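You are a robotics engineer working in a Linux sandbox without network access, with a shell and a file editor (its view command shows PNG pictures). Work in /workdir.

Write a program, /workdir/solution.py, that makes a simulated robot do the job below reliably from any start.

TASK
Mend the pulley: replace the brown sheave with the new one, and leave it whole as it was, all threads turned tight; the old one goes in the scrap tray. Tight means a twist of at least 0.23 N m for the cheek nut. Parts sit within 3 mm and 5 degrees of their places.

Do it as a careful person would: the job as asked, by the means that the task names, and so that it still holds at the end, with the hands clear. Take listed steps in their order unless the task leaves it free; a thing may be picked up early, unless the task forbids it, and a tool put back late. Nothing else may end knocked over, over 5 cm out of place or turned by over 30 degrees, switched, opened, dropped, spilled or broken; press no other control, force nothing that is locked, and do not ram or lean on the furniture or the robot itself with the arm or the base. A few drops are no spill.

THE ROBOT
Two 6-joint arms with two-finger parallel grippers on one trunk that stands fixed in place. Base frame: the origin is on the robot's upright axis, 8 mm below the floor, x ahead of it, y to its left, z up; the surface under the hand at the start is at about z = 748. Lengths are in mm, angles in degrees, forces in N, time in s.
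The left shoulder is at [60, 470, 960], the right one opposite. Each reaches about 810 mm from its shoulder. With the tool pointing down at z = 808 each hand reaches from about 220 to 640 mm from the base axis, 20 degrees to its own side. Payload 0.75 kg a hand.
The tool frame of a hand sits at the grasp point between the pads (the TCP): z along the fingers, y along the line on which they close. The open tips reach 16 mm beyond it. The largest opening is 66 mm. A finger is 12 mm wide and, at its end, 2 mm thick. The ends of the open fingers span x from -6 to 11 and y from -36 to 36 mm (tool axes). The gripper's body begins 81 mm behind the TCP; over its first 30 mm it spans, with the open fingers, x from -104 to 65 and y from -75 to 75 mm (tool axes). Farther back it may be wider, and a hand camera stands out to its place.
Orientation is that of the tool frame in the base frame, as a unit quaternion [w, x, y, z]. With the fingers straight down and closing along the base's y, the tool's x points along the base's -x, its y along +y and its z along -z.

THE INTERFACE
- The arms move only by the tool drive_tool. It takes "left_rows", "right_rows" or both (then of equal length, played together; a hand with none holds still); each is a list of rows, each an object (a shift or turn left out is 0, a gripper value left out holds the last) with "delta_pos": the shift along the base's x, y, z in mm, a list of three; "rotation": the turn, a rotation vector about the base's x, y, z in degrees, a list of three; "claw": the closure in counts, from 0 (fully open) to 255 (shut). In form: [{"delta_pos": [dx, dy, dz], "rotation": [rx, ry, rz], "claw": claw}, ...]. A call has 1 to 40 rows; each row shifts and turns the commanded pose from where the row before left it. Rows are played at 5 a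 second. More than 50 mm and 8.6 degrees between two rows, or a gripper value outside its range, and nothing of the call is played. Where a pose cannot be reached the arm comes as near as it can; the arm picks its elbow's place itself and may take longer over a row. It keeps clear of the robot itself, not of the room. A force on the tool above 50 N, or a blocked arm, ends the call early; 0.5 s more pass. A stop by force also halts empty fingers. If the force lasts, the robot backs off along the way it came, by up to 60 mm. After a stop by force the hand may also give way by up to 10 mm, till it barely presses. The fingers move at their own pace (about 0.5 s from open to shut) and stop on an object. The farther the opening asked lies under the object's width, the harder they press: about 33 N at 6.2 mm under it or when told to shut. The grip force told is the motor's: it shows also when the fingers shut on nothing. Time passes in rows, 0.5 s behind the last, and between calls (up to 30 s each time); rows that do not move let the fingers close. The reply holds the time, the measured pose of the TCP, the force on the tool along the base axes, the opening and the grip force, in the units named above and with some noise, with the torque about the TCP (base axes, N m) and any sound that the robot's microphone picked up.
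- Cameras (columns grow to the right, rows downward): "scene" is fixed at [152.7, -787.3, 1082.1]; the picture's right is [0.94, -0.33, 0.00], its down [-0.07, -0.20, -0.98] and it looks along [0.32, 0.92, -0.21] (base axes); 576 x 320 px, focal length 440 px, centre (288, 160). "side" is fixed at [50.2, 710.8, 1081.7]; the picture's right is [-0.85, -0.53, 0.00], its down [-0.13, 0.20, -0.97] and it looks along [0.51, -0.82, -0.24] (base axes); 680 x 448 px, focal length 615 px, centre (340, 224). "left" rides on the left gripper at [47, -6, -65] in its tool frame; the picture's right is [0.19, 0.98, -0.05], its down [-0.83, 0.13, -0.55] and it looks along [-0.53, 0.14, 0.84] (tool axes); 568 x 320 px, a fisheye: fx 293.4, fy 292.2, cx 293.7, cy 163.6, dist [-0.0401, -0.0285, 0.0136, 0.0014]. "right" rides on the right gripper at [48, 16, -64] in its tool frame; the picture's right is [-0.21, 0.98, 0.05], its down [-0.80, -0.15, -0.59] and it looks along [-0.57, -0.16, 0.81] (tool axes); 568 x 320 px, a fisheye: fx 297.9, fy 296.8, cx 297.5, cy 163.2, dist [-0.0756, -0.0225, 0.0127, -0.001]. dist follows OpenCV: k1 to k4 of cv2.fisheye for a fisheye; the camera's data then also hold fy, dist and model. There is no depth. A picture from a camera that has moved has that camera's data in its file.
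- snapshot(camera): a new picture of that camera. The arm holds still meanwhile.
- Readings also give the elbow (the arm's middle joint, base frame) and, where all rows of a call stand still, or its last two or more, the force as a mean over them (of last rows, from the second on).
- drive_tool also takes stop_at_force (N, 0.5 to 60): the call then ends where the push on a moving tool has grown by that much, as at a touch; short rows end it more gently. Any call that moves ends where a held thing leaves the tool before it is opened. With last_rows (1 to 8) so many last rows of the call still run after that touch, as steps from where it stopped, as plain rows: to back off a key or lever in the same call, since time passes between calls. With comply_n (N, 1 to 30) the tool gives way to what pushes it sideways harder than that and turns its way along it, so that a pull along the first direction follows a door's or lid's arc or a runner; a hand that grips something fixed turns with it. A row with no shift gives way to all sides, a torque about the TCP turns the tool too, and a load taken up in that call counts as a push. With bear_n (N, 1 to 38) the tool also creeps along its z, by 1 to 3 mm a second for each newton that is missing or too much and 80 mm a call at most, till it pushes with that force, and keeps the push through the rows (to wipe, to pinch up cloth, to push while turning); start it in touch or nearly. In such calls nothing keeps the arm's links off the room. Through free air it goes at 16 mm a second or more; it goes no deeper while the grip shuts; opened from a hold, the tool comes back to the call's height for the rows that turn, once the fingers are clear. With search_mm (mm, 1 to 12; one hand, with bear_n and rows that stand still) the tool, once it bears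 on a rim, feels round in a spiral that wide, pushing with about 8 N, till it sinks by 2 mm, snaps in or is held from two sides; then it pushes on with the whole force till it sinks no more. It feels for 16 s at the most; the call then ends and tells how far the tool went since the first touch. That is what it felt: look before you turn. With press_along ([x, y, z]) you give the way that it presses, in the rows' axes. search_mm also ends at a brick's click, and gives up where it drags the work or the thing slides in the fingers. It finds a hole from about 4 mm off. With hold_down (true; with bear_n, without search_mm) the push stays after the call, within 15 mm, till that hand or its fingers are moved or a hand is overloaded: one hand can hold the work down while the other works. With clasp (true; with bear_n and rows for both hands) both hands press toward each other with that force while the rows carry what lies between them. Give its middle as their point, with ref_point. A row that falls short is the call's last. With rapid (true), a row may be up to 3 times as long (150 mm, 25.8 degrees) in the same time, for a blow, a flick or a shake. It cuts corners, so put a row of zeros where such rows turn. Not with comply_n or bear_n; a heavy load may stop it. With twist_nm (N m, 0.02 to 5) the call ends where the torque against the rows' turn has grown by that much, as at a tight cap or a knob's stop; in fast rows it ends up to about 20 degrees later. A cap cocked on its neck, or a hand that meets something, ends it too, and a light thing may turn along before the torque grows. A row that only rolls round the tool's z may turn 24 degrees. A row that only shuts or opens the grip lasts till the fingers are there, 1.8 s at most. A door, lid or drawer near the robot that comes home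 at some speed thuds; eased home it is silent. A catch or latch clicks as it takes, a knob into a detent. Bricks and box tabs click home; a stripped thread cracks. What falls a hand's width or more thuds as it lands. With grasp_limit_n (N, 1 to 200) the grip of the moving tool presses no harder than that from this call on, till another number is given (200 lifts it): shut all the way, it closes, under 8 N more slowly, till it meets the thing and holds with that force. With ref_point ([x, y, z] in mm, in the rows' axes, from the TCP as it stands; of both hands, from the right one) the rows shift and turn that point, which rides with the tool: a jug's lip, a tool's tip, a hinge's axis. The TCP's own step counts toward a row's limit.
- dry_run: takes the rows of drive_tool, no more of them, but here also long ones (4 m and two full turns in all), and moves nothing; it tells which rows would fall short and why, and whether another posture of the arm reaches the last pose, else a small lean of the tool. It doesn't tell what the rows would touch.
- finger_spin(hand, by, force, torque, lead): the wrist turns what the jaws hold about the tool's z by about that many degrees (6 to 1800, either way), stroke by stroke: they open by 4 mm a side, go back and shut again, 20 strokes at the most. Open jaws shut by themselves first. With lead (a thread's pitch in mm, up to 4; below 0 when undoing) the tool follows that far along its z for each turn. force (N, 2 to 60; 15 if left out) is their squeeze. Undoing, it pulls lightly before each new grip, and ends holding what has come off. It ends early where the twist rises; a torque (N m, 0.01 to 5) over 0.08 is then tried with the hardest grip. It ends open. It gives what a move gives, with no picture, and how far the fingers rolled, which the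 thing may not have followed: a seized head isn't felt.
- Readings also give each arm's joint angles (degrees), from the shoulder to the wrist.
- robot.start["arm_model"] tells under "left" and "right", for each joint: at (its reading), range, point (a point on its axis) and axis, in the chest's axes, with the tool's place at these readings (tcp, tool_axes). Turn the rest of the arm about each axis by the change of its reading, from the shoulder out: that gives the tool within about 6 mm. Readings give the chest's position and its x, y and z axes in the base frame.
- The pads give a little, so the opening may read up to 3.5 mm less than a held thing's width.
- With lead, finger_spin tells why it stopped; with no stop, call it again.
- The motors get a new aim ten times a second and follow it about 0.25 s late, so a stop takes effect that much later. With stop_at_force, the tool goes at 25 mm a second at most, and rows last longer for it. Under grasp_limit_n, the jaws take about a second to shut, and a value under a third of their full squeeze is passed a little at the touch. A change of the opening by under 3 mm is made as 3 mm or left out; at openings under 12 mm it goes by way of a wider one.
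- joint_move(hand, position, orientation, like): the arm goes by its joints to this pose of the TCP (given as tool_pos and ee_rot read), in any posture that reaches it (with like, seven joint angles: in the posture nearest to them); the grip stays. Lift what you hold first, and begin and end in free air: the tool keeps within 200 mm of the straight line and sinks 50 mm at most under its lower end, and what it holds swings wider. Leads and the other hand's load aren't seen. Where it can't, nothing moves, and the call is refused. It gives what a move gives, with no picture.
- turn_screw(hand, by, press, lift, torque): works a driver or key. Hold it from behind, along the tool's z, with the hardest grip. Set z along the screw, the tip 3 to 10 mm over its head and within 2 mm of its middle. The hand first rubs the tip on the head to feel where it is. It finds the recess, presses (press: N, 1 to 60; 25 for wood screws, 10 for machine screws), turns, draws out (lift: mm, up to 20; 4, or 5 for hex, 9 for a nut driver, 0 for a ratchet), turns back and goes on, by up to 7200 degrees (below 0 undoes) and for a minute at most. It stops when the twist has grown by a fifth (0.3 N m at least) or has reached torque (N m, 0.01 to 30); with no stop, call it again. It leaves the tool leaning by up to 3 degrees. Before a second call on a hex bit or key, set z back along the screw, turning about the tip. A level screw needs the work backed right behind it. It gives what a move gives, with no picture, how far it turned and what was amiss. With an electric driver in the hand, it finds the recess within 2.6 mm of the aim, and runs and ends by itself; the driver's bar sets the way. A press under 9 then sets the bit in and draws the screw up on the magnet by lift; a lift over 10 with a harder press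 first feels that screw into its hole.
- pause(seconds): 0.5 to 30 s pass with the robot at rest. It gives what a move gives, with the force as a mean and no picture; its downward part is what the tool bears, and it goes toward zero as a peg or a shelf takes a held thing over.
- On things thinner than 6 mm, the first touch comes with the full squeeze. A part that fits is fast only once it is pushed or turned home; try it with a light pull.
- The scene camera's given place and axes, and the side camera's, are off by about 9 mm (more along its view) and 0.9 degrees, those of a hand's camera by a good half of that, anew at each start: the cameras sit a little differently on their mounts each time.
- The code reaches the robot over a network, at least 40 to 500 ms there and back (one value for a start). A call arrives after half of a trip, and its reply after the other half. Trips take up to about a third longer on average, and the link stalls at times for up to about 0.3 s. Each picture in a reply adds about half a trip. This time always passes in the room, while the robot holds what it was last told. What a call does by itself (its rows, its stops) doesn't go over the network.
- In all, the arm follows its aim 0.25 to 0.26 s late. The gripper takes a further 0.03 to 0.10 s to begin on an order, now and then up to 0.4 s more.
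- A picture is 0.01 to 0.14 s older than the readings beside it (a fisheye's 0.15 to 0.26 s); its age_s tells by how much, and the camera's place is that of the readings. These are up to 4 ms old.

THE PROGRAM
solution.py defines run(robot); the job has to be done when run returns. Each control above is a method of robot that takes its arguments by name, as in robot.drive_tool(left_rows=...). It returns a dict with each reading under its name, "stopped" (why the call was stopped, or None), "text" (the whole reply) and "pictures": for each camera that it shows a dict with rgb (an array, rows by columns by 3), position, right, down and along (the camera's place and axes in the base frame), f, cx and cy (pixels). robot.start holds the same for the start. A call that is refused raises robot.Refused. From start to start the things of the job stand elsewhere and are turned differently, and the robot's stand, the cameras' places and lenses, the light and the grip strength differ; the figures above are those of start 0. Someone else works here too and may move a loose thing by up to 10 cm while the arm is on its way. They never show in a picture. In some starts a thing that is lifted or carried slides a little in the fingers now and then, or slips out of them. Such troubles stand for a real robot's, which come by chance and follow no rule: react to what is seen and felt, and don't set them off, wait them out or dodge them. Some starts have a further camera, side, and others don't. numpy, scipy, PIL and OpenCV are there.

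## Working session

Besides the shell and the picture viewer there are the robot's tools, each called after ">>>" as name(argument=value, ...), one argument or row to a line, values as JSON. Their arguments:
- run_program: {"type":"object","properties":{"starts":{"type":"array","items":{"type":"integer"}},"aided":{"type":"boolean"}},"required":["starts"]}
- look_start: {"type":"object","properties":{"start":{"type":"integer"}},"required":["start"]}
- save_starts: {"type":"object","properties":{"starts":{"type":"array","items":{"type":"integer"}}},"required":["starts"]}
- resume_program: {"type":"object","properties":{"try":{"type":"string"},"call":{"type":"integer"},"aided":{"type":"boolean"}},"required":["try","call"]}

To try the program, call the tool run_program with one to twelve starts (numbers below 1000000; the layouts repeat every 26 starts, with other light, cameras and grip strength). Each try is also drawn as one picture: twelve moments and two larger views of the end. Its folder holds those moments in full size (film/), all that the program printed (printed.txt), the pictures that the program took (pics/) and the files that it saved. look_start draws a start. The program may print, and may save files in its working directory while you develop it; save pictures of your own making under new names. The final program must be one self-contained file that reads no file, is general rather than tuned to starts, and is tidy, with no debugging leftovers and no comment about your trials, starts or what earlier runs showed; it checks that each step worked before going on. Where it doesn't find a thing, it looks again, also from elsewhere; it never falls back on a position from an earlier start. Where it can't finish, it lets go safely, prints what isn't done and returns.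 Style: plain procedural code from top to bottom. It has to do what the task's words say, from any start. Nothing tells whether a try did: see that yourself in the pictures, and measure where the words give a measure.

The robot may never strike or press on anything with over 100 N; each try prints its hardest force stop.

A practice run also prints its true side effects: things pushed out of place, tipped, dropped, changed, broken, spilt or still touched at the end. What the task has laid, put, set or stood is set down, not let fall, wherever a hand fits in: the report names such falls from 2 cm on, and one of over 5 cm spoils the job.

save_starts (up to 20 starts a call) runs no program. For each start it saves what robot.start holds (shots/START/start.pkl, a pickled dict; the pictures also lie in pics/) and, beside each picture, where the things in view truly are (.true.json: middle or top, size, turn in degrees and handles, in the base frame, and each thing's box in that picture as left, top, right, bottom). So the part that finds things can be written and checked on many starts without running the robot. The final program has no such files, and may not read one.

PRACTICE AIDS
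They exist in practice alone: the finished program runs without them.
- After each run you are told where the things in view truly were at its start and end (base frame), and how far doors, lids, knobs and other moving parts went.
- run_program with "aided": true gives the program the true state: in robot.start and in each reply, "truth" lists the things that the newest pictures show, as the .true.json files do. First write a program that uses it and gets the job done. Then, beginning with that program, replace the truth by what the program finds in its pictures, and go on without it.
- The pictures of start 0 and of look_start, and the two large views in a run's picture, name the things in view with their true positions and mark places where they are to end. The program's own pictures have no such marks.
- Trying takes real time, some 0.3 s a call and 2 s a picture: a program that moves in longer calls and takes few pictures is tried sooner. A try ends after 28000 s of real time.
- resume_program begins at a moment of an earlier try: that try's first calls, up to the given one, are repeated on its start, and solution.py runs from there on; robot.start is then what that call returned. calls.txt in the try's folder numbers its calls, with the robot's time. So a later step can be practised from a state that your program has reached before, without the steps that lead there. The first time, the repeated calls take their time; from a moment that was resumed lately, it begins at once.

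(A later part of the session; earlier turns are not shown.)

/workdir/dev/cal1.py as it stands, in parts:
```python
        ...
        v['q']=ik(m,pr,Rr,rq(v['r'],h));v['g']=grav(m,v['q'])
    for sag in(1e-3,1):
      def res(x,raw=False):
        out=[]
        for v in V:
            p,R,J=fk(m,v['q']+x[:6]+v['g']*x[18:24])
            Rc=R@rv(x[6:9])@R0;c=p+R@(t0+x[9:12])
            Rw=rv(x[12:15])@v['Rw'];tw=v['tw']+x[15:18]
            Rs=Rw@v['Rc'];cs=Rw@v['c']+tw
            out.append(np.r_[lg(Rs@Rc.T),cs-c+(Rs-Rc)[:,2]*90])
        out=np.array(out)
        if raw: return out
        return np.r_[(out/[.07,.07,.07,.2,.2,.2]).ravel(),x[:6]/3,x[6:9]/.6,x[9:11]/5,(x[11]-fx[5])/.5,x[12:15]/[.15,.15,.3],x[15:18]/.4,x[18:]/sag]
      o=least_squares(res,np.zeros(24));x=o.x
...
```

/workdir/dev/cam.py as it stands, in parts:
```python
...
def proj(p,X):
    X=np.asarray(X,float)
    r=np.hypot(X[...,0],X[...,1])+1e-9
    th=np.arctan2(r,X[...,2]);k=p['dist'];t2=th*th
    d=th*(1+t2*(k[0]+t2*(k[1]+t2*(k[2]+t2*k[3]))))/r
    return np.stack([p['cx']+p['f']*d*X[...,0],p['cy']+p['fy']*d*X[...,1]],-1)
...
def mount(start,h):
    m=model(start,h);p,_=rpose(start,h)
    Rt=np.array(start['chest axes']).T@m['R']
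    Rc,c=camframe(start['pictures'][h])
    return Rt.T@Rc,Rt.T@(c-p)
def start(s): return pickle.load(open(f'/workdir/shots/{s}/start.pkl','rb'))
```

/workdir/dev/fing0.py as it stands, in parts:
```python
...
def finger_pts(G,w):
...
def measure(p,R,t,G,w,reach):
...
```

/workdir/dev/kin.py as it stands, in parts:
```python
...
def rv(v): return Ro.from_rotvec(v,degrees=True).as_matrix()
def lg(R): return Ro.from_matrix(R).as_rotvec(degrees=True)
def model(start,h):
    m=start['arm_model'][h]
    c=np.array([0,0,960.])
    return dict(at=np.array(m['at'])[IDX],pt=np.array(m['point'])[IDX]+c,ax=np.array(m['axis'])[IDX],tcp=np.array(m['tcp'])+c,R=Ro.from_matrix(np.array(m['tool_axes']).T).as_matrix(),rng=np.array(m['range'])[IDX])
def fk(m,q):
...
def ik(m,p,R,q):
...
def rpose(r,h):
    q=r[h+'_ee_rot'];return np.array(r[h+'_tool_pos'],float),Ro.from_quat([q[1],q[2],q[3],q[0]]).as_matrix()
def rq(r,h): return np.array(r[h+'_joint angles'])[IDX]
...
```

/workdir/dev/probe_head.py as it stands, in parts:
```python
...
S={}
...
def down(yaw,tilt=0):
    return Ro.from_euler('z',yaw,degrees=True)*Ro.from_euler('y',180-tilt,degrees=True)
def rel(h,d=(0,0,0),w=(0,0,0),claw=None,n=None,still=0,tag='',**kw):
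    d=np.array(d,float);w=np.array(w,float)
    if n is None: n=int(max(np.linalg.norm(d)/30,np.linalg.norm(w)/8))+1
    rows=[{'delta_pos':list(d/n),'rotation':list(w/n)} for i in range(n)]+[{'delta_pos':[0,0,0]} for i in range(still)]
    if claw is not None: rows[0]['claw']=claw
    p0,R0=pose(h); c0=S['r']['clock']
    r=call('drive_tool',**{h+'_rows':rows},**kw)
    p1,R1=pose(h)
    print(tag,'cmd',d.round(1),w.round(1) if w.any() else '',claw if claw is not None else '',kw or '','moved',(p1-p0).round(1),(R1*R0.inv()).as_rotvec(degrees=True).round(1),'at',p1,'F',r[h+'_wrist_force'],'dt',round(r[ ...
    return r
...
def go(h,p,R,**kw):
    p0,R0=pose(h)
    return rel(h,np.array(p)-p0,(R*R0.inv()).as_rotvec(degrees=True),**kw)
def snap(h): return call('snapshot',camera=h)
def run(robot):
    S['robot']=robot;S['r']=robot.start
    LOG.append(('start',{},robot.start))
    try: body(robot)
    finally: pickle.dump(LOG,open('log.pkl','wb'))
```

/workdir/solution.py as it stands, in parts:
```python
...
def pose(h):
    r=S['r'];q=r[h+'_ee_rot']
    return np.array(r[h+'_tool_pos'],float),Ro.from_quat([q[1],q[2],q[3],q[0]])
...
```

```bash
cd /workdir && cat > dev/cmdfit3.py <<'E'
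import sys,pickle; sys.path.insert(0,'dev')
from kin import *
from scipy.optimize import least_squares
for runs,h in [(['005_start17'],'right'),(['005_start17'],'left'),(['005_start0','004_start0'],'left'),(['005_start1'],'right')]:
  D=[]
  for run in runs:
   L=pickle.load(open(f'runs/{run}/log.pkl','rb'))
   m=model(L[0][2],h)
   pc,Rc=rpose(L[0][2],h)
   for k,(n,kw,r) in enumerate(L[1:]):
    if h+'_rows' not in kw: continue
    for row in kw.get(h+'_rows',[]):
        pc=pc+row.get('delta_pos',0);Rc=rv(row.get('rotation',[0,0,0]))@Rc
    if run[2]=='4' and k%3: continue
    q=rq(r,h);p,R=rpose(r,h)
    pf,Rf,J=fk(m,q)
    qm=ik(m,p,R,q)
    F=np.array(r.get(h+'_mean force',r[h+'_wrist_force']))
    t=J[:3].T@F*180/np.pi/1000+J[3:].T@np.cross(-R[:,2]*.2,F)+J[3:].T@r[h+'_torque']
    up=np.array([0,0,1.])
    gz=J[3:].T@np.cross(R[:,2],up);gx=J[3:].T@np.cross(R[:,0],up)
    gw=J[2]*180/np.pi/1000-.2*gz
    D.append((pc,Rc,qm,t,gw,gz,gx))
  def res(x,raw=False):
    out=[]
    for pc,Rc,qm,t,gw,gz,gx in D:
        e=(-t+gw*[0,x[0],x[1],0,0,0]*10+gz*x[2]+gx*x[3])*x[12:18]
        p,R,J=fk(m,qm+e+[0,x[4],0,0,x[5],0])
        out.append(np.r_[p-pc-x[6:9],lg(R@(Rc@rv(x[9:12])).T)*3])
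    if raw: return np.array(out)
    return np.r_[np.ravel(out),x*.05]
  o=least_squares(res,np.r_[np.zeros(12),np.ones(6)*.3]);print(runs,h,o.x.round(2),res(o.x,True).std(0).round(2), lg(rpose(L[0][2],h)[1].T@np.diag([-1,1,-1])).round(2))
  if len(runs)>1: print(res(o.x,True).round(1).T[[0,2,4]])
E
python3 dev/cmdfit3.py | sed 's/  */ /g'
```

```text
['005_start17'] right [ 0.62 1.06 0.79 0.1 -0.22 0.58 -0.91 -0.31 10.33 -0.65 -0.71 -0.09 0.23 0.4 0.19 0.21 0.34 4.39] [0.72 0.75 0.97 0.4 0.48 0.49] [-0.46 -0.46 0. ]
['005_start17'] left [ 0.45 1.27 -0.21 0.04 -0.56 0.75 -0.22 -0.1 13.6 1. -0.69 0.01 0.49 0.38 0.25 0.96 0.42 2.53] [0.97 0.79 1.08 0.51 0.62 0.53] [ 0.57 -0.57 0. ]
['005_start0', '004_start0'] left [ 0.73 0.8 -0.32 0.19 0.11 0.21 -0.08 -0.22 9.26 0.93 -0.58 0.07 0.26 0.36 0.25 0.27 0.39 0.94] [0.89 0.92 1.28 0.5 0.49 0.48] [ 0.57 -0.46 0. ]
[[ 0. 0.8 -1.1 -0.1 -1.9 -0.5 -0.2 0.9 0.4 -0.4 0.4 0.5 -0.6 0.7 0.7 0.6 -0.8 -1.3 -0.9 1.1 0. 0.8 0.4 1.3 -1.7 1.5 -0.8 -0.4 0.3 -0.1 0.5 -0.5 -0.2 0.9 1.7 0.1 -0.3 0.1 1.1 -0.6 -1.7 -0.9 -1.9
 -1.4 1.3 -0.1 -0.1 0.3 0.4 -0.1 0.2 -0.6 1.8 0.5]
 [-0.9 0.5 -0.5 2.1 0.6 0.4 2.1 1.2 1.4 0.5 -0.2 -1.1 -3.1 -0.9 1.4 -0.5 1. -1.8 0.7 1. -1.5 -0.3 0.6 -0.5 0.9 -1.9 2.2 1.7 0.8 0.7 -0.2 -0.4 -1.5 1.1 -0.3 -0.6 -2. 1.8 -0.9 0.1 -2.4 -0.5 -2.1
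 0.1 1.5 1. 1.6 0.5 -0.8 -1. -2.6 0.1 1.1 0.1]
 [-0.1 0.1 -0.1 1.4 -0.5 0.1 -0.5 0.5 -0.8 0.3 0.2 1. 0.3 -0.1 -0.8 -0.1 -0.7 0.9 0. -0.7 1.2 0.4 0.6 -0.1 0.3 -0.2 -0.2 -0.2 -0.3 -0.6 0.2 0.3 0.3 -0.6 -0.3 0.1 0.4 -0.4 -0.2 0.3 0.4 -0.2 0.4
 0.3 -0.1 -0.3 -0.4 -0. 0.4 0.6 0.3 0.3 -0.8 -0.1]]
['005_start1'] right [ 0.17 -0.32 -0.59 0.18 -1.32 -0.38 -1.01 -1.42 7.76 -0.77 -0.82 -0.04 0.25 0.39 0.25 -0.58 0.76 3.56] [1.25 0.9 1.3 0.63 0.55 0.69] [-0.57 -0.57 0.11]
```

```bash
cd /workdir && cat dev/probe_head.py | sed 's/^    print(tag,/    OUT.append(str((tag,/; s/,extra(r))$/,extra(r)))) /' | sed 's/^LOG=\[\]/LOG=[];OUT=[]/' | sed "s/finally: pickle.dump(LOG,open('log.pkl','wb'))/finally: pickle.dump(LOG,open('log.pkl','wb')); open('out.txt','w').write('\\\\n'.join(OUT))/" > dev/ph2.py; cat dev/ph2.py > solution.py; cat >> solution.py <<'E'
def thing(n): return [t for t in S['robot'].start['truth'] if t['name']==n]
def body(robot):
    j=thing('pulley jig')[0];c=np.array(j['centre']);h='left'
    go(h,c+[-25,135,120],down(0),claw=255)
    go(h,c+[-25,135,40],down(0));go(h,c+[-25,135,18],down(0));go(h,c+[-25,135,18],down(0))
    snap('left');snap('side')
    for i in range(11):
        r=rel(h,(0,-6,0))
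        r=snap('left');OUT.append(str([t['centre']+[t['yaw']] for t in r['truth'] if t['name']=='pulley jig']))
        if np.linalg.norm(S['r']['left_wrist_force'])>42: break
    snap('side')
    rel(h,(0,60,0));rel(h,(0,0,100))
E
```

```text
(no output)
```

>>> run_program(
  starts=[11],
  aided=true,
)

```text
start 11: the program ran to its end; ended at 14 s after 25 calls; force stops 0; side effects: none; picture: runs/006_start11/film.png
truly, at the start (base frame, mm): new sheave middle [302.0, 214.0, 762.0], turned -134.0 degrees; divider disc middle [430.0, 148.0, 796.0], turned -88.0 degrees; black sheave middle [430.0, 148.0, 810.0], turned -88.0 degrees; lifting eye middle [434.0, 38.0, 796.0], turned -88.0 degrees; upper cheek middle [431.0, 115.0, 828.0], turned -88.0 degrees; cheek nut middle [430.0, 148.0, 830.0], turned -143.0 degrees; cheek nut middle [433.0, 68.0, 832.0], turned 168.0 degrees; brown sheave middle [430.0, 148.0, 782.0], turned -88.0 degrees; pulley scrap top [474.0, -199.0, 756.0], turned 170.0 degrees; pulley frame middle [431.0, 115.0, 802.0], turned -88.0 degrees; pulley parts board middle [397.0, 359.0, 751.0], turned -79.0 degrees; pulley jig middle [432.0, 98.0, 757.0], turned -88.0 degrees; pulley spanner middle [367.0, -218.0, 765.0], turned -85.0 degrees; pulley parts board middle [437.0, -212.0, 752.0], turned -85.0 degrees; scrap tray middle [474.0, -199.0, 767.0], turned 170.0 degrees
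truly, at the end (base frame, mm): new sheave middle [302.0, 232.0, 762.0], turned -134.0 degrees; divider disc middle [430.0, 148.0, 796.0], turned -88.0 degrees; black sheave middle [430.0, 148.0, 810.0], turned -88.0 degrees; lifting eye middle [434.0, 38.0, 796.0], turned -88.0 degrees; upper cheek middle [431.0, 115.0, 828.0], turned -88.0 degrees; cheek nut middle [430.0, 148.0, 830.0], turned -143.0 degrees; cheek nut middle [433.0, 68.0, 832.0], turned 168.0 degrees; brown sheave middle [430.0, 148.0, 782.0], turned -88.0 degrees; pulley scrap top [474.0, -199.0, 756.0], turned 170.0 degrees; pulley frame middle [431.0, 115.0, 802.0], turned -88.0 degrees; pulley parts board middle [396.0, 378.0, 751.0], turned -79.0 degrees; pulley jig middle [432.0, 98.0, 757.0], turned -88.0 degrees; pulley spanner middle [367.0, -218.0, 765.0], turned -85.0 degrees; pulley parts board middle [437.0, -212.0, 752.0], turned -85.0 degrees; scrap tray middle [474.0, -199.0, 767.0], turned 170.0 degrees; green work t-shirt middle [387.0, 627.0, 784.0], its own corners (two of the hem, then the upper outer ends) [[249.0, 659.0, 745.0], [386.0, 645.0, 744.0], [308.0, 543.0, 746.0], [312.0, 699.0, 744.0]], the middle of its top edge [527.0, 629.0, 752.0], 13% lying open
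```

```bash
cd /workdir && cat $(ls -d runs/* | tail -1)/out.txt | sed 's/array//g; s/  */ /g' | cut -c1-220
```

```text
('', 'cmd', ([ 56.9, 4.2, -149.3]), ([-0.3, -0.5, -0. ]), 255, '', 'moved', ([ 54.9, 4.2, -143.4]), ([-0.7, -0.8, 0. ]), 'at', ([405. , 233. , 882.9]), 'F', [1.6, -2.3, 6.2], 'dt', 1.8, '', '')
('', 'cmd', ([ 2. , 0. , -85.9]), ([0.3, 0.3, 0. ]), '', '', 'moved', ([ 3.3, -1.4, -84.8]), ([-0. , 0. , 0.1]), 'at', ([408.3, 231.6, 798.1]), 'F', [1.8, -1.6, 4.6], 'dt', 1.1, '', '')
('', 'cmd', ([ -1.3, 1.4, -23.1]), ([ 0.3, 0.3, -0.1]), '', '', 'moved', ([ -1.2, 1.8, -24.1]), ([ 0.5, 0.5, -0.1]), 'at', ([407.1, 233.4, 774. ]), 'F', [2.4, -1.6, 5.5], 'dt', 0.8, '', '')
('', 'cmd', ([-0.1, -0.4, 1. ]), ([-0.1, -0.1, -0. ]), '', '', 'moved', ([ 0. , 0. , -0.9]), ([0., 0., 0.]), 'at', ([407.1, 233.4, 773.1]), 'F', [1.6, -0.7, 4.3], 'dt', 0.8, '', '')
('', 'cmd', ([ 0., -6., 0.]), '', '', '', 'moved', ([-2.6, -2.1, -1.8]), ([0.2, 0.2, 0.1]), 'at', ([404.5, 231.3, 771.3]), 'F', [-11.2, 9.2, 3.5], 'dt', 0.9, '', '')
[[432.0, 98.0, 757.0, -88.0]]
('', 'cmd', ([ 0., -6., 0.]), '', '', '', 'moved', ([ 0. , -6.4, 0. ]), ([ 0. , -0. , 0.1]), 'at', ([404.5, 224.9, 771.3]), 'F', [-11.0, 9.0, 3.1], 'dt', 0.8, '', '')
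[[432.0, 98.0, 757.0, -88.0]]
('', 'cmd', ([ 0., -6., 0.]), '', '', '', 'moved', ([ 0.3, -4.9, 0.1]), ([0., 0., 0.]), 'at', ([404.8, 220. , 771.4]), 'F', [-11.4, 9.3, 4.2], 'dt', 0.9, '', '')
[[432.0, 98.0, 757.0, -88.0]]
('', 'cmd', ([ 0., -6., 0.]), '', '', '', 'moved', ([ 0.2, -5.8, 0.2]), ([-0. , 0. , -0.1]), 'at', ([405. , 214.2, 771.6]), 'F', [-10.6, 8.4, 2.8], 'dt', 0.8, '', '')
[[432.0, 98.0, 757.0, -88.0]]
('', 'cmd', ([ 0., -6., 0.]), '', '', '', 'moved', ([ 0. , -1.8, -0.2]), ([0.6, 0.2, 0.2]), 'at', ([405. , 212.4, 771.4]), 'F', [-13.2, 14.7, 7.3], 'dt', 0.9, '', '')
[[432.0, 98.0, 757.0, -88.0]]
('', 'cmd', ([ 0., -6., 0.]), '', '', '', 'moved', ([ 0. , -0.3, 0. ]), ([0.5, 0.5, 0.3]), 'at', ([405. , 212.1, 771.4]), 'F', [-17.4, 20.9, 10.3], 'dt', 0.8, '', '')
[[432.0, 98.0, 757.0, -88.0]]
('', 'cmd', ([ 0., -6., 0.]), '', '', '', 'moved', ([-0.1, -0.2, 0. ]), ([0.6, 0.3, 0.2]), 'at', ([404.9, 211.9, 771.4]), 'F', [-21.9, 27.7, 15.3], 'dt', 0.9, '', '')
[[432.0, 98.0, 757.0, -88.0]]
('', 'cmd', ([ 0., -6., 0.]), '', '', '', 'moved', ([-0.1, -0.4, 0. ]), ([0.7, 0.6, 0.7]), 'at', ([404.8, 211.5, 771.4]), 'F', [-25.9, 34.4, 16.6], 'dt', 0.8, '', '')
[[432.0, 98.0, 757.0, -88.0]]
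('', 'cmd', ([ 0., 60., 0.]), '', '', '', 'moved', ([ -2.8, 34.2, -10.5]), ([-1.5, -0.2, -1.5]), 'at', ([402. , 245.7, 760.9]), 'F', [11.9, -9.4, -6.6], 'dt', 1.4, '', '')
('', 'cmd', ([ 0., 0., 100.]), '', '', '', 'moved', ([ 0. , 3.3, 94.1]), ([ 0.5, 0.5, -0. ]), 'at', ([402., 249., 855.]), 'F', [-1.4, -0.3, -8.6], 'dt', 1.4, '', '')
```

```bash
cd /workdir
mkdir -p src && python3 - <<'E'
import sys,pickle; sys.path.insert(0,'dev')
from kin import *
for run,h in [('005_start17','right'),('005_start1','left')]:
  L=pickle.load(open(f'runs/{run}/log.pkl','rb'));m=model(L[0][2],h)
  E=[np.r_[fk(m,rq(r,h))[0]-rpose(r,h)[0],lg(fk(m,rq(r,h))[1]@rpose(r,h)[1].T)] for n,kw,r in L if h+'_rows' in kw]
  print(np.mean(E,0).round(2),np.std(E,0).round(2),L[0][2]['chest position'],L[-2][2]['chest position'],L[-2][2]['chest axes'])
E
cat > src/a_arm.py <<'E'
"""Mend the pulley: take it apart, swap the brown sheave for the new one, build it up again."""
import cv2
import numpy as np
from scipy.ndimage import gaussian_filter1d
from scipy.optimize import least_squares
from scipy.spatial.transform import Rotation

RAD = np.pi / 180
UP = np.array([0.0, 0.0, 1.0])
JOINTS = [0, 1, 3, 4, 5, 6]
PLAY = np.array([0.1, 1.0, 0.42, 0.08, 0.2, 0.06])    # how far a joint trails its aim, degrees
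GIVE = np.array([0.3, 0.39, 0.23, 0.4, 0.4, 1.0])     # degrees for each N m
FINE = np.array([0.03, 0.04, 0.05, 0.08, 0.08, 0.3])  # joint errors that are left alone

W = {}      # what is known about the robot and the work
ARMS = {}


def turn(vector):
    """Rotation matrix of a rotation vector in degrees."""
    return cv2.Rodrigues(np.asarray(vector, float) * RAD)[0]


def turn_of(matrix):
    """Rotation vector, in degrees, of a rotation matrix."""
    return Rotation.from_matrix(matrix).as_rotvec(degrees=True)


def length(vector):
    return np.linalg.norm(vector, axis=-1)


def unit(vector):
    vector = np.asarray(vector, float)
    return vector / (length(vector)[..., None] + 1e-12)


def bearing(vector):
    return np.arctan2(vector[1], vector[0]) / RAD


def heading(angle):
    return np.array([np.cos(angle * RAD), np.sin(angle * RAD), 0.0])


def wrap(angle, period=360):
    return (angle + period / 2) % period - period / 2


# ---------------------------------------------------------------- the arms

def forward(hand, q):
    """Tool position, tool axes and Jacobian (per degree) at joint angles q."""
    arm = ARMS[hand]
    rot, shift, axes, points = np.eye(3), np.zeros(3), [], []
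    for axis, point, angle in zip(arm["axis"], arm["point"], q - arm["at"]):
        axes.append(rot @ axis)
        points.append(rot @ point + shift)
        rot = rot @ turn(axis * angle)
        shift = points[-1] - rot @ point
    pos = rot @ arm["tcp"] + shift
    axes = np.array(axes)
    return pos, rot @ arm["tool"], np.vstack([np.cross(axes, pos - points).T * RAD, axes.T])


def inverse(hand, pos, rot, q):
    """Joint angles near q that give this tool pose."""
    q = np.array(q, float)
    for _ in range(60):
        p, r, jac = forward(hand, q)
        miss = np.r_[pos - p, turn_of(rot @ r.T)]
        if abs(miss).max() < 0.005:
            break
        step = np.linalg.solve(jac.T @ jac + 1e-4 * np.eye(6), jac.T @ miss)
        q += step * min(1, 15 / (abs(step).max() + 1e-9))
    return q


def sag(hand, q):
    """How far the aim of each joint must lie from its angle to bear the arm's weight."""
    _, rot, jac = forward(hand, q)
    return jac[2] * [0, 0.13, 0.06, 0, 0.1, 0]


def take_readings(reply):
    W["reply"] = reply
    for hand, arm in ARMS.items():
        q = np.array(reply[hand + "_joint angles"], float)[JOINTS]
        pos, rot, jac = forward(hand, q)
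        jac = jac[:3]
        q = q + jac.T @ np.linalg.solve(jac @ jac.T + np.eye(3), reply[hand + "_tool_pos"] - pos)
        arm["q"] = q
        arm["force"] = np.array(reply.get(hand + "_mean force", reply[hand + "_wrist_force"]), float)
        arm["torque"] = np.array(reply[hand + "_torque"], float)
        arm["opening"] = float(reply[hand + "_opening"])


def joint_torques(hand):
    """The motors' torques that lie behind the force reading."""
    arm = ARMS[hand]
    _, rot, jac = forward(hand, arm["q"])
    moment = np.cross(-0.2 * rot[:, 2], arm["force"]) + arm["torque"]
    return jac[:3].T @ arm["force"] / RAD / 1000 + jac[3:].T @ moment


def reckon_aim(hand):
    """Work out the commanded pose from the motors' torques, after the robot has set it itself."""
    arm = ARMS[hand]
    arm["aim"] = arm["q"] + sag(hand, arm["q"]) + arm["bias"] - GIVE * joint_torques(hand)
    arm["way"] = np.zeros(6)


def set_up(robot):
    W.clear()
    W["robot"] = robot
    chest = np.array(robot.start["chest position"], float)
    axes = Rotation.from_matrix(np.array(robot.start["chest axes"]).T).as_matrix()
    for hand, model in robot.start["arm_model"].items():
        ARMS[hand] = {
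            "at": np.array(model["at"])[JOINTS], "range": np.array(model["range"])[JOINTS],
            "point": np.array(model["point"])[JOINTS] @ axes.T + chest,
            "axis": unit(np.array(model["axis"])[JOINTS]) @ axes.T,
            "tcp": axes @ model["tcp"] + chest,
            "tool": axes @ Rotation.from_matrix(np.array(model["tool_axes"]).T).as_matrix(),
            "zero": np.zeros(6), "bias": np.zeros(6), "play": PLAY.copy()}
    take_readings(robot.start)
    for hand in ARMS:
        reckon_aim(hand)


def joints(hand):
    """True joint angles: the readings plus the calibrated zero errors."""
    return ARMS[hand]["q"] + ARMS[hand]["zero"]


def tool(hand):
    return forward(hand, joints(hand))[:2]


def claw_for(opening):
    return float(np.clip(255 * (1 - opening / 66), 0, 255))


def play(hand, path, claw=None, rest=0, free=True, **options):
    """Drive through a list of true joint angles, leading each joint by its friction."""
    arm = ARMS[hand]
    before, last, rows = arm["q"].copy(), arm["q"], []
    pos, rot, _ = forward(hand, arm["aim"])
    way = np.zeros(6)
    for q in np.array(path) - arm["zero"]:
        moving = abs(q - last) > FINE
        way = np.where(moving, np.sign(q - last), way)
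        last = np.where(moving, q, last)
        arm["aim"] = q + sag(hand, q) + arm["bias"] + way * arm["play"]
        p, r, _ = forward(hand, arm["aim"])
        shift, twist = p - pos, turn_of(r @ rot.T)
        parts = int(max(length(shift) / 48, length(twist) / 8.5)) + 1
        rows += [{"delta_pos": (shift / parts).tolist(), "rotation": (twist / parts).tolist()}
                 for _ in range(parts)]
        pos, rot = p, r
    if claw is not None:
        rows[0]["claw"] = claw
    rows += [{"delta_pos": [0, 0, 0]} for _ in range(rest)]
    for first in range(0, len(rows), 40):
        reply = W["robot"].drive_tool(**{hand + "_rows": rows[first:first + 40]}, **options)
        take_readings(reply)
        if reply["stopped"]:
            reckon_aim(hand)
            return reply["stopped"]
    if free:
        miss = np.clip(q - arm["q"], -1.5, 1.5)
        miss *= np.where(abs(q - before) > 0.5, 1.0, 0.7) * ((way != 0) | (abs(arm["q"] - before) > FINE))
        share = np.where(way * arm["way"] < 0, 0.3, 0)
        wider = np.clip(arm["play"] + share * way * miss, 0.5 * PLAY, 1.6 * PLAY) - arm["play"]
        arm["play"] += wider
        arm["bias"] += miss - way * wider
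    arm["way"] = np.where(way != 0, way, arm["way"])
    return None


def posture(hand, pos, rot):
    """Elbow-up joint angles for a tool pose."""
    arm = ARMS[hand]
    base = arm["point"][0]
    sense = arm["axis"][0][2]
    q = np.array([arm["at"][0], 25, 75, 0, 70, 0.0])
    q[0] += sense * wrap(bearing(pos - base) - bearing(arm["point"][4] - base))
    _, r, jac = forward(hand, q)
    q[5] = turn_of(rot @ r.T) @ jac[3:, 5]
    q = inverse(hand, pos, rot, q)
    q[5] = wrap(q[5])
    return q


def line(hand, start, pos, rot, step=30):
    """Joint angles along a straight line of the TCP from the joint angles start to a pose."""
    end = posture(hand, pos, rot)
    origin = forward(hand, start)[0]
    probe = [forward(hand, start + (end - start) * t)[1] for t in np.linspace(0, 1, 5)]
    swing = 4 * max(length(turn_of(b @ a.T)) for a, b in zip(probe, probe[1:]))
    count = int(max(length(pos - origin) / step, swing / 7.5)) + 1
    path = []
    for t in np.arange(1, count + 1) / count:
        q = start + (end - start) * t
        path.append(inverse(hand, origin + (pos - origin) * t, forward(hand, q)[1], q))
    return path


def move(hand, pos, rot, within=3.0, step=30, claw=None):
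    """Go straight to a true tool pose in free air and correct until the TCP is that near."""
    pos = np.asarray(pos, float)
    for _ in range(8):
        stopped = play(hand, line(hand, joints(hand), pos, rot, step), claw=claw)
        claw = None
        p, r = tool(hand)
        if stopped or (length((p - pos) * [1, 1, 0.6]) < within and length(turn_of(r @ rot.T)) < 1 + within / 2):
            break
    return stopped


def grip_axes(yaw, lean=0.0):
    """Tool axes with the fingers leaning toward the bearing yaw and closing across it."""
    return turn([0, 0, yaw]) @ turn([0, 180 - lean, 0])
E
cat > dev/devlog.py <<'E'

# ================= development harness
import pickle as _pk, time as _time, traceback as _tb, types as _ty
np.set_printoptions(suppress=True, linewidth=220, precision=2)
_LOG = []; _OUT = []
def note(*a):
    _OUT.append(f"[{len(_LOG)-1}] " + ' '.join(' '.join(str(np.round(x, 2) if isinstance(x, (float, np.ndarray)) else x).split()) for x in a))
def truth(name, r=None):
    if r is None: r = [l[2] for l in _LOG if l[2].get('truth')][-1]
    return [t for t in r['truth'] if t['name'] == name]
def tell(*names):
    for n in names: note('   truth', n, [(t['centre'], t['yaw'], t['tilt']) for t in truth(n)])
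def _wrap(robot):
    w = _ty.SimpleNamespace(start=robot.start, Refused=robot.Refused)
    _LOG.append(('start', {}, robot.start))
    def mk(n):
        def f(**kw):
            r = getattr(robot, n)(**kw); _LOG.append((n, kw, r))
            ex = {k: v for k, v in r.items() if not any(s in k for s in ('_tool_pos', '_ee_rot', '_wrist_force', '_torque', '_opening', '_grasp_force', '_joint angles', '_elbow', 'chest', 'clock', 'text', 'pictures', 'truth', 'joints allow', 'mean force', 'taken')) and v is not None}
            if ex: note('  !!', n, ex)
            return r
        return f
    for n in ('drive_tool', 'snapshot', 'finger_spin', 'pause', 'joint_move', 'dry_run'): setattr(w, n, mk(n))
    return w
def _main(robot, fn):
    t = _time.time()
    try: fn(_wrap(robot))
    except Exception:
        note(_tb.format_exc()); print(_tb.format_exc()[-900:]); raise
    finally:
        note('real time', _time.time() - t)
        _pk.dump(_LOG, open('log.pkl', 'wb')); open('out.txt', 'w').write('\n'.join(_OUT) + '\n')
E
cat > dev/build.py <<'E'
import sys,glob,re
src='\n\n'.join(open(f).read() for f in sorted(glob.glob('/workdir/src/*.py')))
mode=sys.argv[1]
if mode=='final':
    src=''.join(l for l in src.splitlines(True) if not l.rstrip().endswith('#dev'))
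elif mode=='dev':
    src+=open('/workdir/dev/devlog.py').read()+'\n_run=run\ndef run(robot): _main(robot,_run)\n'
else:
    src+=open('/workdir/dev/devlog.py').read()+'\n'+open(mode).read()+'\ndef run(robot): _main(robot,body)\n'
open('/workdir/solution.py','w').write(src)
compile(src,'solution.py','exec')
E
cat > dev/t1.py <<'E'
def body(robot):
    set_up(robot);rng=np.random.default_rng(0)
    for h,P in (('left',np.array([440,80,930.])),('right',np.array([400,-300,880.]))):
        R=grip_axes(-40 if h=='left' else 10)
        for k in range(6):
            p=P+rng.uniform(-12,12,3);E=[]
            for i in range(6):
                play(h,line(h,joints(h),p,R));E.append(str((tool(h)[0]-p).round(1)))
            note(*E)
        note(ARMS[h]['play'],ARMS[h]['bias'])
        for st in(-3,3):
            E=[]
            for i in range(10):
                p=p+[0,0,st];play(h,line(h,joints(h),p,R));E.append(str((tool(h)[0]-p).round(1)))
            note(*E)
        move(h,p,R,.5);E=[str((tool(h)[0]-p).round(1))]
        for c in(100,200,255,180,0):
            take_readings(robot.drive_tool(**{h+'_rows':[{'claw':c}]}));E.append(str((tool(h)[0]-p).round(1))+str(ARMS[h]['opening']));robot.snapshot(camera=h)
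        note('claw',*E)
E
python3 dev/build.py dev/t1.py
```

```text
[-0.07  0.07  0.12  0.03  0.01 -0.02] [0.28 0.28 0.31 0.07 0.05 0.06] [-0.1, -0.1, 959.9] [-0.1, -0.1, 959.9] [[1.0, 0.0, 0.0], [0.0, 1.0, 0.0], [0.0, 0.0, 1.0]]
[-0.06 -0.1  -0.09 -0.01  0.    0.01] [0.26 0.29 0.3  0.06 0.04 0.06] [0.2, 0.0, 960.0] [0.2, 0.0, 960.0] [[1.0, 0.0, 0.0], [0.0, 1.0, 0.0], [0.0, 0.0, 1.0]]
```

>>> run_program(
  starts=[3],
)

```text
start 3: the program ran to its end; ended at 115 s after 142 calls; force stops 0; side effects: none; picture: runs/007_start3/film.png
truly, at the start (base frame, mm): new sheave middle [323.0, 260.0, 758.0], turned 53.0 degrees; divider disc middle [449.0, 86.0, 792.0], turned -83.0 degrees; black sheave middle [449.0, 86.0, 806.0], turned -83.0 degrees; lifting eye middle [462.0, -23.0, 792.0], turned -83.0 degrees; upper cheek middle [453.0, 53.0, 824.0], turned -83.0 degrees; cheek nut middle [449.0, 86.0, 825.0], turned -83.0 degrees; cheek nut middle [458.0, 6.0, 827.0], turned -19.0 degrees; brown sheave middle [449.0, 86.0, 778.0], turned -83.0 degrees; pulley scrap top [515.0, -200.0, 752.0], turned -44.0 degrees; pulley parts board middle [416.0, 282.0, 747.0], turned -83.0 degrees; pulley frame middle [453.0, 53.0, 798.0], turned -83.0 degrees; pulley spanner middle [398.0, -247.0, 761.0], turned -76.0 degrees; pulley parts board middle [466.0, -230.0, 748.0], turned -76.0 degrees; pulley jig middle [455.0, 36.0, 753.0], turned -83.0 degrees; scrap tray middle [515.0, -200.0, 763.0], turned -44.0 degrees; leaflet middle [711.0, 56.0, 872.0], turned -84.0 degrees
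truly, at the end (base frame, mm): new sheave middle [323.0, 260.0, 758.0], turned 53.0 degrees; divider disc middle [449.0, 86.0, 792.0], turned -83.0 degrees; black sheave middle [449.0, 86.0, 806.0], turned -83.0 degrees; lifting eye middle [462.0, -23.0, 792.0], turned -83.0 degrees; upper cheek middle [453.0, 53.0, 824.0], turned -83.0 degrees; cheek nut middle [449.0, 86.0, 825.0], turned -83.0 degrees; cheek nut middle [458.0, 6.0, 827.0], turned -19.0 degrees; brown sheave middle [449.0, 86.0, 778.0], turned -83.0 degrees; pulley scrap top [515.0, -200.0, 752.0], turned -44.0 degrees; pulley spanner middle [398.0, -247.0, 761.0], turned -76.0 degrees; pulley frame middle [453.0, 53.0, 798.0], turned -83.0 degrees; pulley parts board middle [466.0, -230.0, 748.0], turned -76.0 degrees; pulley jig middle [455.0, 36.0, 753.0], turned -83.0 degrees; scrap tray middle [515.0, -200.0, 763.0], turned -44.0 degrees; pulley parts board middle [416.0, 282.0, 747.0], turned -83.0 degrees; leaflet middle [711.0, 56.0, 872.0], turned -84.0 degrees
```

```bash
cd /workdir && cat $(ls -d runs/* | tail -1)/out.txt
```

```text
[6] [-1.2 0.6 -3. ] [ 0. -0.7 -0.1] [ 0.1 -0.2 0. ] [ 0.1 -0.2 0. ] [ 0.1 -0.2 0. ] [-0.8 0.5 -6.5]
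[12] [ 0.1 0.3 -1.4] [-0.1 0.5 1.2] [ 0.5 -0.4 2.4] [0. 0.2 1.5] [-0.1 0.1 0.1] [ 0.5 -0.4 -0.5]
[18] [-0.8 0.4 2.7] [-0.2 0.1 -0.1] [-0.2 0.2 1. ] [ 0.1 -0.5 -1.2] [ 0. -0.5 2.2] [ 0.2 -0.4 0.5]
[24] [-0.1 1.2 -3.5] [ 0.4 -0.1 -1.3] [ 0.3 0. -0.5] [ 0.1 0.2 -0.9] [ 0.1 0.4 -0.1] [ 0.3 -0.9 1.2]
[30] [0.1 0.2 1.7] [-0.4 -0.2 0.9] [ 0. -0.5 0.4] [-0.3 -0.1 -1.9] [-0.4 0.1 -3.4] [ 0. -0. 2.7]
[36] [ 0.1 -1. -1.6] [-1.6 2.5 -1.7] [ 0.3 -1.2 3.3] [ 0.4 -1.3 0.8] [-1.1 1.9 -5.1] [-0.6 0.8 -0.4]
[36] [0.14 1.33 0.51 0.09 0.32 0.1 ] [-0.07 -0.7 -0.18 0.07 -0.31 -0.13]
[46] [ 1.6 -1.6 1.7] [ 0.7 -0.5 1.3] [ 0.3 -0.1 -0.1] [-0.3 0.4 -1.7] [ 0.1 0.5 -1.9] [ 0.4 -1. 0.8] [-0.3 0.7 -1.3] [-0.1 0.4 -0.1] [ 0.3 -0.3 1.5] [-0.7 1. -2.1]
[56] [ 1.8 -1.6 3.5] [0.2 0.3 2.5] [-1.5 0.5 -2.9] [-0.8 -0.4 -0.8] [-0.2 -0.2 -0.4] [ 0.4 -0.8 0.4] [ 0.3 -0.6 0.8] [-0.1 0.7 -0.3] [ 0.3 0.2 -1.1] [-0.2 0.1 1.2]
[68] claw [ 0.1 -0. -0.1] [ 0.1 -0.8 0.1]40.0 [ 0.3 -0.6 0.1]13.9 [ 0.5 -0.4 0.1]0.0 [ 0.6 -0.4 0.3]19.0 [ 0.9 -1.2 0.2]65.6
[74] [-1.6 0.2 -2.8] [ 0.6 -0.6 -1. ] [ 0.4 -1.1 0.5] [0.4 0.7 0.5] [0.2 0.6 0. ] [-0.7 -0.1 -0.3]
[80] [-0.4 -0.8 -0.5] [-0.3 0.1 0.3] [0.4 0.4 0.1] [ 0.3 -0.1 -0. ] [0. 0.7 0.2] [0.3 0.2 0.2]
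[86] [ 0.1 -0.5 -0.2] [0. 0.5 0.1] [ 0.3 -0. 0.3] [-0.1 0.4 0.5] [ 0.3 -0.6 -0.1] [-0.1 -0.3 -0.2]
[92] [0.1 0.3 0.7] [-0. 0.5 -0.8] [-0.8 -1.2 -0.8] [-0.9 -0.9 -0.3] [-0.3 1.2 -0. ] [0.4 0. 1.4]
[98] [-0.2 0.4 -0. ] [ 0.1 -0.9 -0.3] [ 0.2 0.7 -0.3] [-0.6 -0.4 -0.4] [0.2 0.2 0.5] [ 0.7 0.7 -0.2]
[104] [-0.8 0.7 0.3] [-0. 0.1 0.3] [ 0.1 0.1 -0. ] [-0.3 0.1 -0.1] [-0.2 -0.1 -0.4] [-0.1 -0. -0.1]
[104] [0.09 1.09 0.51 0.12 0.24 0.06] [-0.1 -0.33 -0.2 0.19 0.01 -0.12]
[114] [-0.1 0.1 -0.7] [-0. -0.3 -0.3] [ 0.2 -0.1 0.5] [ 0.5 0.2 -0.1] [-0. -0.2 -0.5] [-0.3 -0.4 -0.2] [1. 0.4 0.4] [0.3 0.1 0.2] [ 0.3 -0. 1. ] [-0.1 -0.1 -0.1]
[124] [-0.5 -0. 0.5] [-0.1 0.2 -0.7] [ 0.9 -0. 0.9] [-0.2 -0.1 0.3] [-0.2 -0. 0.3] [-0.6 0.2 0.3] [ 0.2 0.7 -0.3] [ 0.8 0.1 -0.1] [-1.3 -0.7 -0.9] [ 0.4 -0.4 0. ]
[142] claw [-0.7 0.1 -0.3] [-1.6 -0.3 -1.7]40.0 [-1.6 -0.3 -1.7]13.9 [-1.6 -0.3 -1.7]0.0 [-2.3 -0.5 -1.7]19.0 [-1.9 -0.3 -1.8]65.6
[142] real time 66.96
```

```bash
cd /workdir/dev && cat > fing1.py <<'E'
from fing0 import *
G,FX=pickle.load(open('fing.pkl','rb'))
C=[];V=[]
for s in range(26):
    d=start(s)
    for h in('left','right'):
        R,t=mount(d,h);C.append((R,t));V.append(dict(p=d['pictures'][h],w=33.,c=len(C)-1))
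for run in('005_start0','005_start1','005_start17','007_start3'):
    s=int(run.split('start')[1])
    for k,(n,kw,r) in enumerate(pickle.load(open(f'../runs/{run}/log.pkl','rb'))):
        if n!='snapshot': last=r;continue
        h=kw['camera'];w=last[h+'_opening']/2
        if 5<w<32 or (w>32 and k%5==0): V.append(dict(p=r['pictures'][h],w=w,c=2*s+(h=='right')))
x=np.concatenate([G]+[FX[(s,h)] for s in range(26) for h in('left','right')])
from scipy.optimize._numdiff import approx_derivative
def cam(x,c): y=x[9+6*c:15+6*c];return rv(y[:3])@C[c][0],C[c][1]+y[3:]
for reach in(5,3,2):
    for v in V: v['m']=measure(v['p'],*cam(x,v['c']),x[:9],v['w'],reach)
    def res(x,parts=False):
        out=[];PP={}
        for v in V:
            if v['w'] not in PP: PP[v['w']]=finger_pts(x[:9],v['w'])[0]
            P=PP[v['w']];R,t=cam(x,v['c']);ok,q,n=v['m']
            r=((proj(v['p'],(P[ok]-t)@R)-q[ok])*n[ok]).sum(1)/.3
            c=max(reach/2,1);out.append(np.sign(r)*c*np.sqrt(np.log1p((r/c)**2)))
        for c in range(52): y=x[9+6*c:15+6*c];out.append(np.r_[y[:3]/.4,y[3:]@C[c][0]/[3,3,6]])
        return out if parts else np.concatenate(out)
    pp=res(x,True);Sp=lil_matrix((sum(map(len,pp)),len(x)));k=0
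    for a,c in zip(pp,[v['c'] for v in V]+list(range(52))):
        Sp[k:k+len(a),:9]=1;Sp[k:k+len(a),9+6*c:15+6*c]=1;k+=len(a)
    for it in range(8):
        J=approx_derivative(res,x,method='2-point',abs_step=1e-4,sparsity=Sp);x=x-np.linalg.solve((J.T@J).toarray()+1e-6*np.eye(len(x)),J.T@res(x))*.7
    print(reach,x[:9].round(2),np.median(abs(res(x)))*.3)
X=x[9:].reshape(-1,6);print(X.mean(0).round(2),X.std(0).round(2))
print([(v['w'],round(float(np.median(abs(a)))*.3,2)) for v,a in zip(V,res(x,True)) if v['w']<32])
pickle.dump((x[:9],{(s,h):X[2*s+(h=='right')] for s in range(26) for h in('left','right')}),open('fing.pkl','wb'))
E
python3 fing1.py; sed -i 's/for sag in(1e-3,1)/for sag in(1e-3,)/; s/(x\[11\]-fx\[5\])\/.5/(x[11]-fx[5])\/3/' cal1.py; python3 cal1.py | sed 's/  */ /g'
```

```text
5 [ -0.08   9.74 -10.22 -18.58   1.98  15.37  14.06  -0.08   5.05] 0.10620439797828195
3 [  0.2    9.99 -10.   -18.4    2.07  15.59  14.23  -0.08   5.11] 0.11395423413405044
2 [  0.49  10.28  -9.7  -18.07   2.06  15.88  14.2   -0.08   5.08] 0.11450493686468799
[-0.12  0.01 -0.04  1.   -0.09 -0.23] [0.33 0.33 0.49 3.76 3.31 5.65]
[(25.0, 0.12), (17.5, 0.12), (9.45, 0.21), (25.0, 0.11), (17.5, 0.12), (9.45, 0.12), (25.0, 0.12), (17.55, 0.12), (9.45, 0.18), (25.0, 0.12), (17.55, 0.21), (9.45, 0.22), (24.95, 0.12), (17.55, 0.13), (9.55, 0.21), (24.95, 0.12), (17.55, 0.21), (9.55, 0.21), (20.0, 0.12), (6.95, 0.12), (9.5, 0.12), (20.0, 0.11), (6.95, 0.22), (9.5, 0.13)]
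005_start0 left off [-0.8 -0.3 0.3 2.3 -0.5 2.2] mnt [-0.2 -0.1 -0.1] [-1.8 0.1 -0.5] obj [-0.3 0.3 0.1 0.9 -0.8 -0.3] sag [ 0. 0. -0. -0.] rms [0.05 0.05 0.06 0.15 0.19 0.29]
005_start0 right off [-0.3 -0.1 0.5 -0.5 1.1 -0.7] mnt [-0.1 -0.6 -0.1] [-1.7 0.6 0.4] obj [ 0.5 0.2 -0.2 -1. -1.2 0.2] sag [-0. 0. -0. 0.] rms [0.05 0.05 0.04 0.2 0.2 0.38]
005_start1 left off [-0.4 -0.1 -0.1 0.9 0.8 -2. ] mnt [-0. 0. 0.1] [-1.7 0.1 -0.3] obj [-0.5 -0.2 0.3 0.3 -0.4 -0.5] sag [ 0. 0. 0. -0.] rms [0.08 0.09 0.06 0.2 0.2 0.41]
005_start1 right off [ 0.3 -0.2 -0.1 0.4 -0.9 2.9] mnt [-0.2 0.6 0.2] [-1.8 0.4 -0.9] obj [-0.5 0.2 0.5 1.4 1.8 -0. ] sag [ 0. -0. 0. -0.] rms [0.07 0.07 0.05 0.18 0.23 0.46]
005_start17 left off [-0.3 -0.3 0.4 0.7 0.1 0.7] mnt [ 0.3 -0.2 0. ] [-1.7 -0.1 -0.3] obj [-0.5 0.1 0.4 -0.2 0.1 -0.3] sag [-0. -0. -0. -0.] rms [0.09 0.07 0.07 0.23 0.23 0.4 ]
005_start17 right off [ 0.9 0. 0.3 -2. -1.1 -0.9] mnt [-0.2 -0.4 -0.1] [-2. 0.2 -1.1] obj [ 0.4 0.3 0.4 0.3 0.3 -0.1] sag [ 0. -0. -0. 0.] rms [0.04 0.08 0.03 0.17 0.18 0.33]
```

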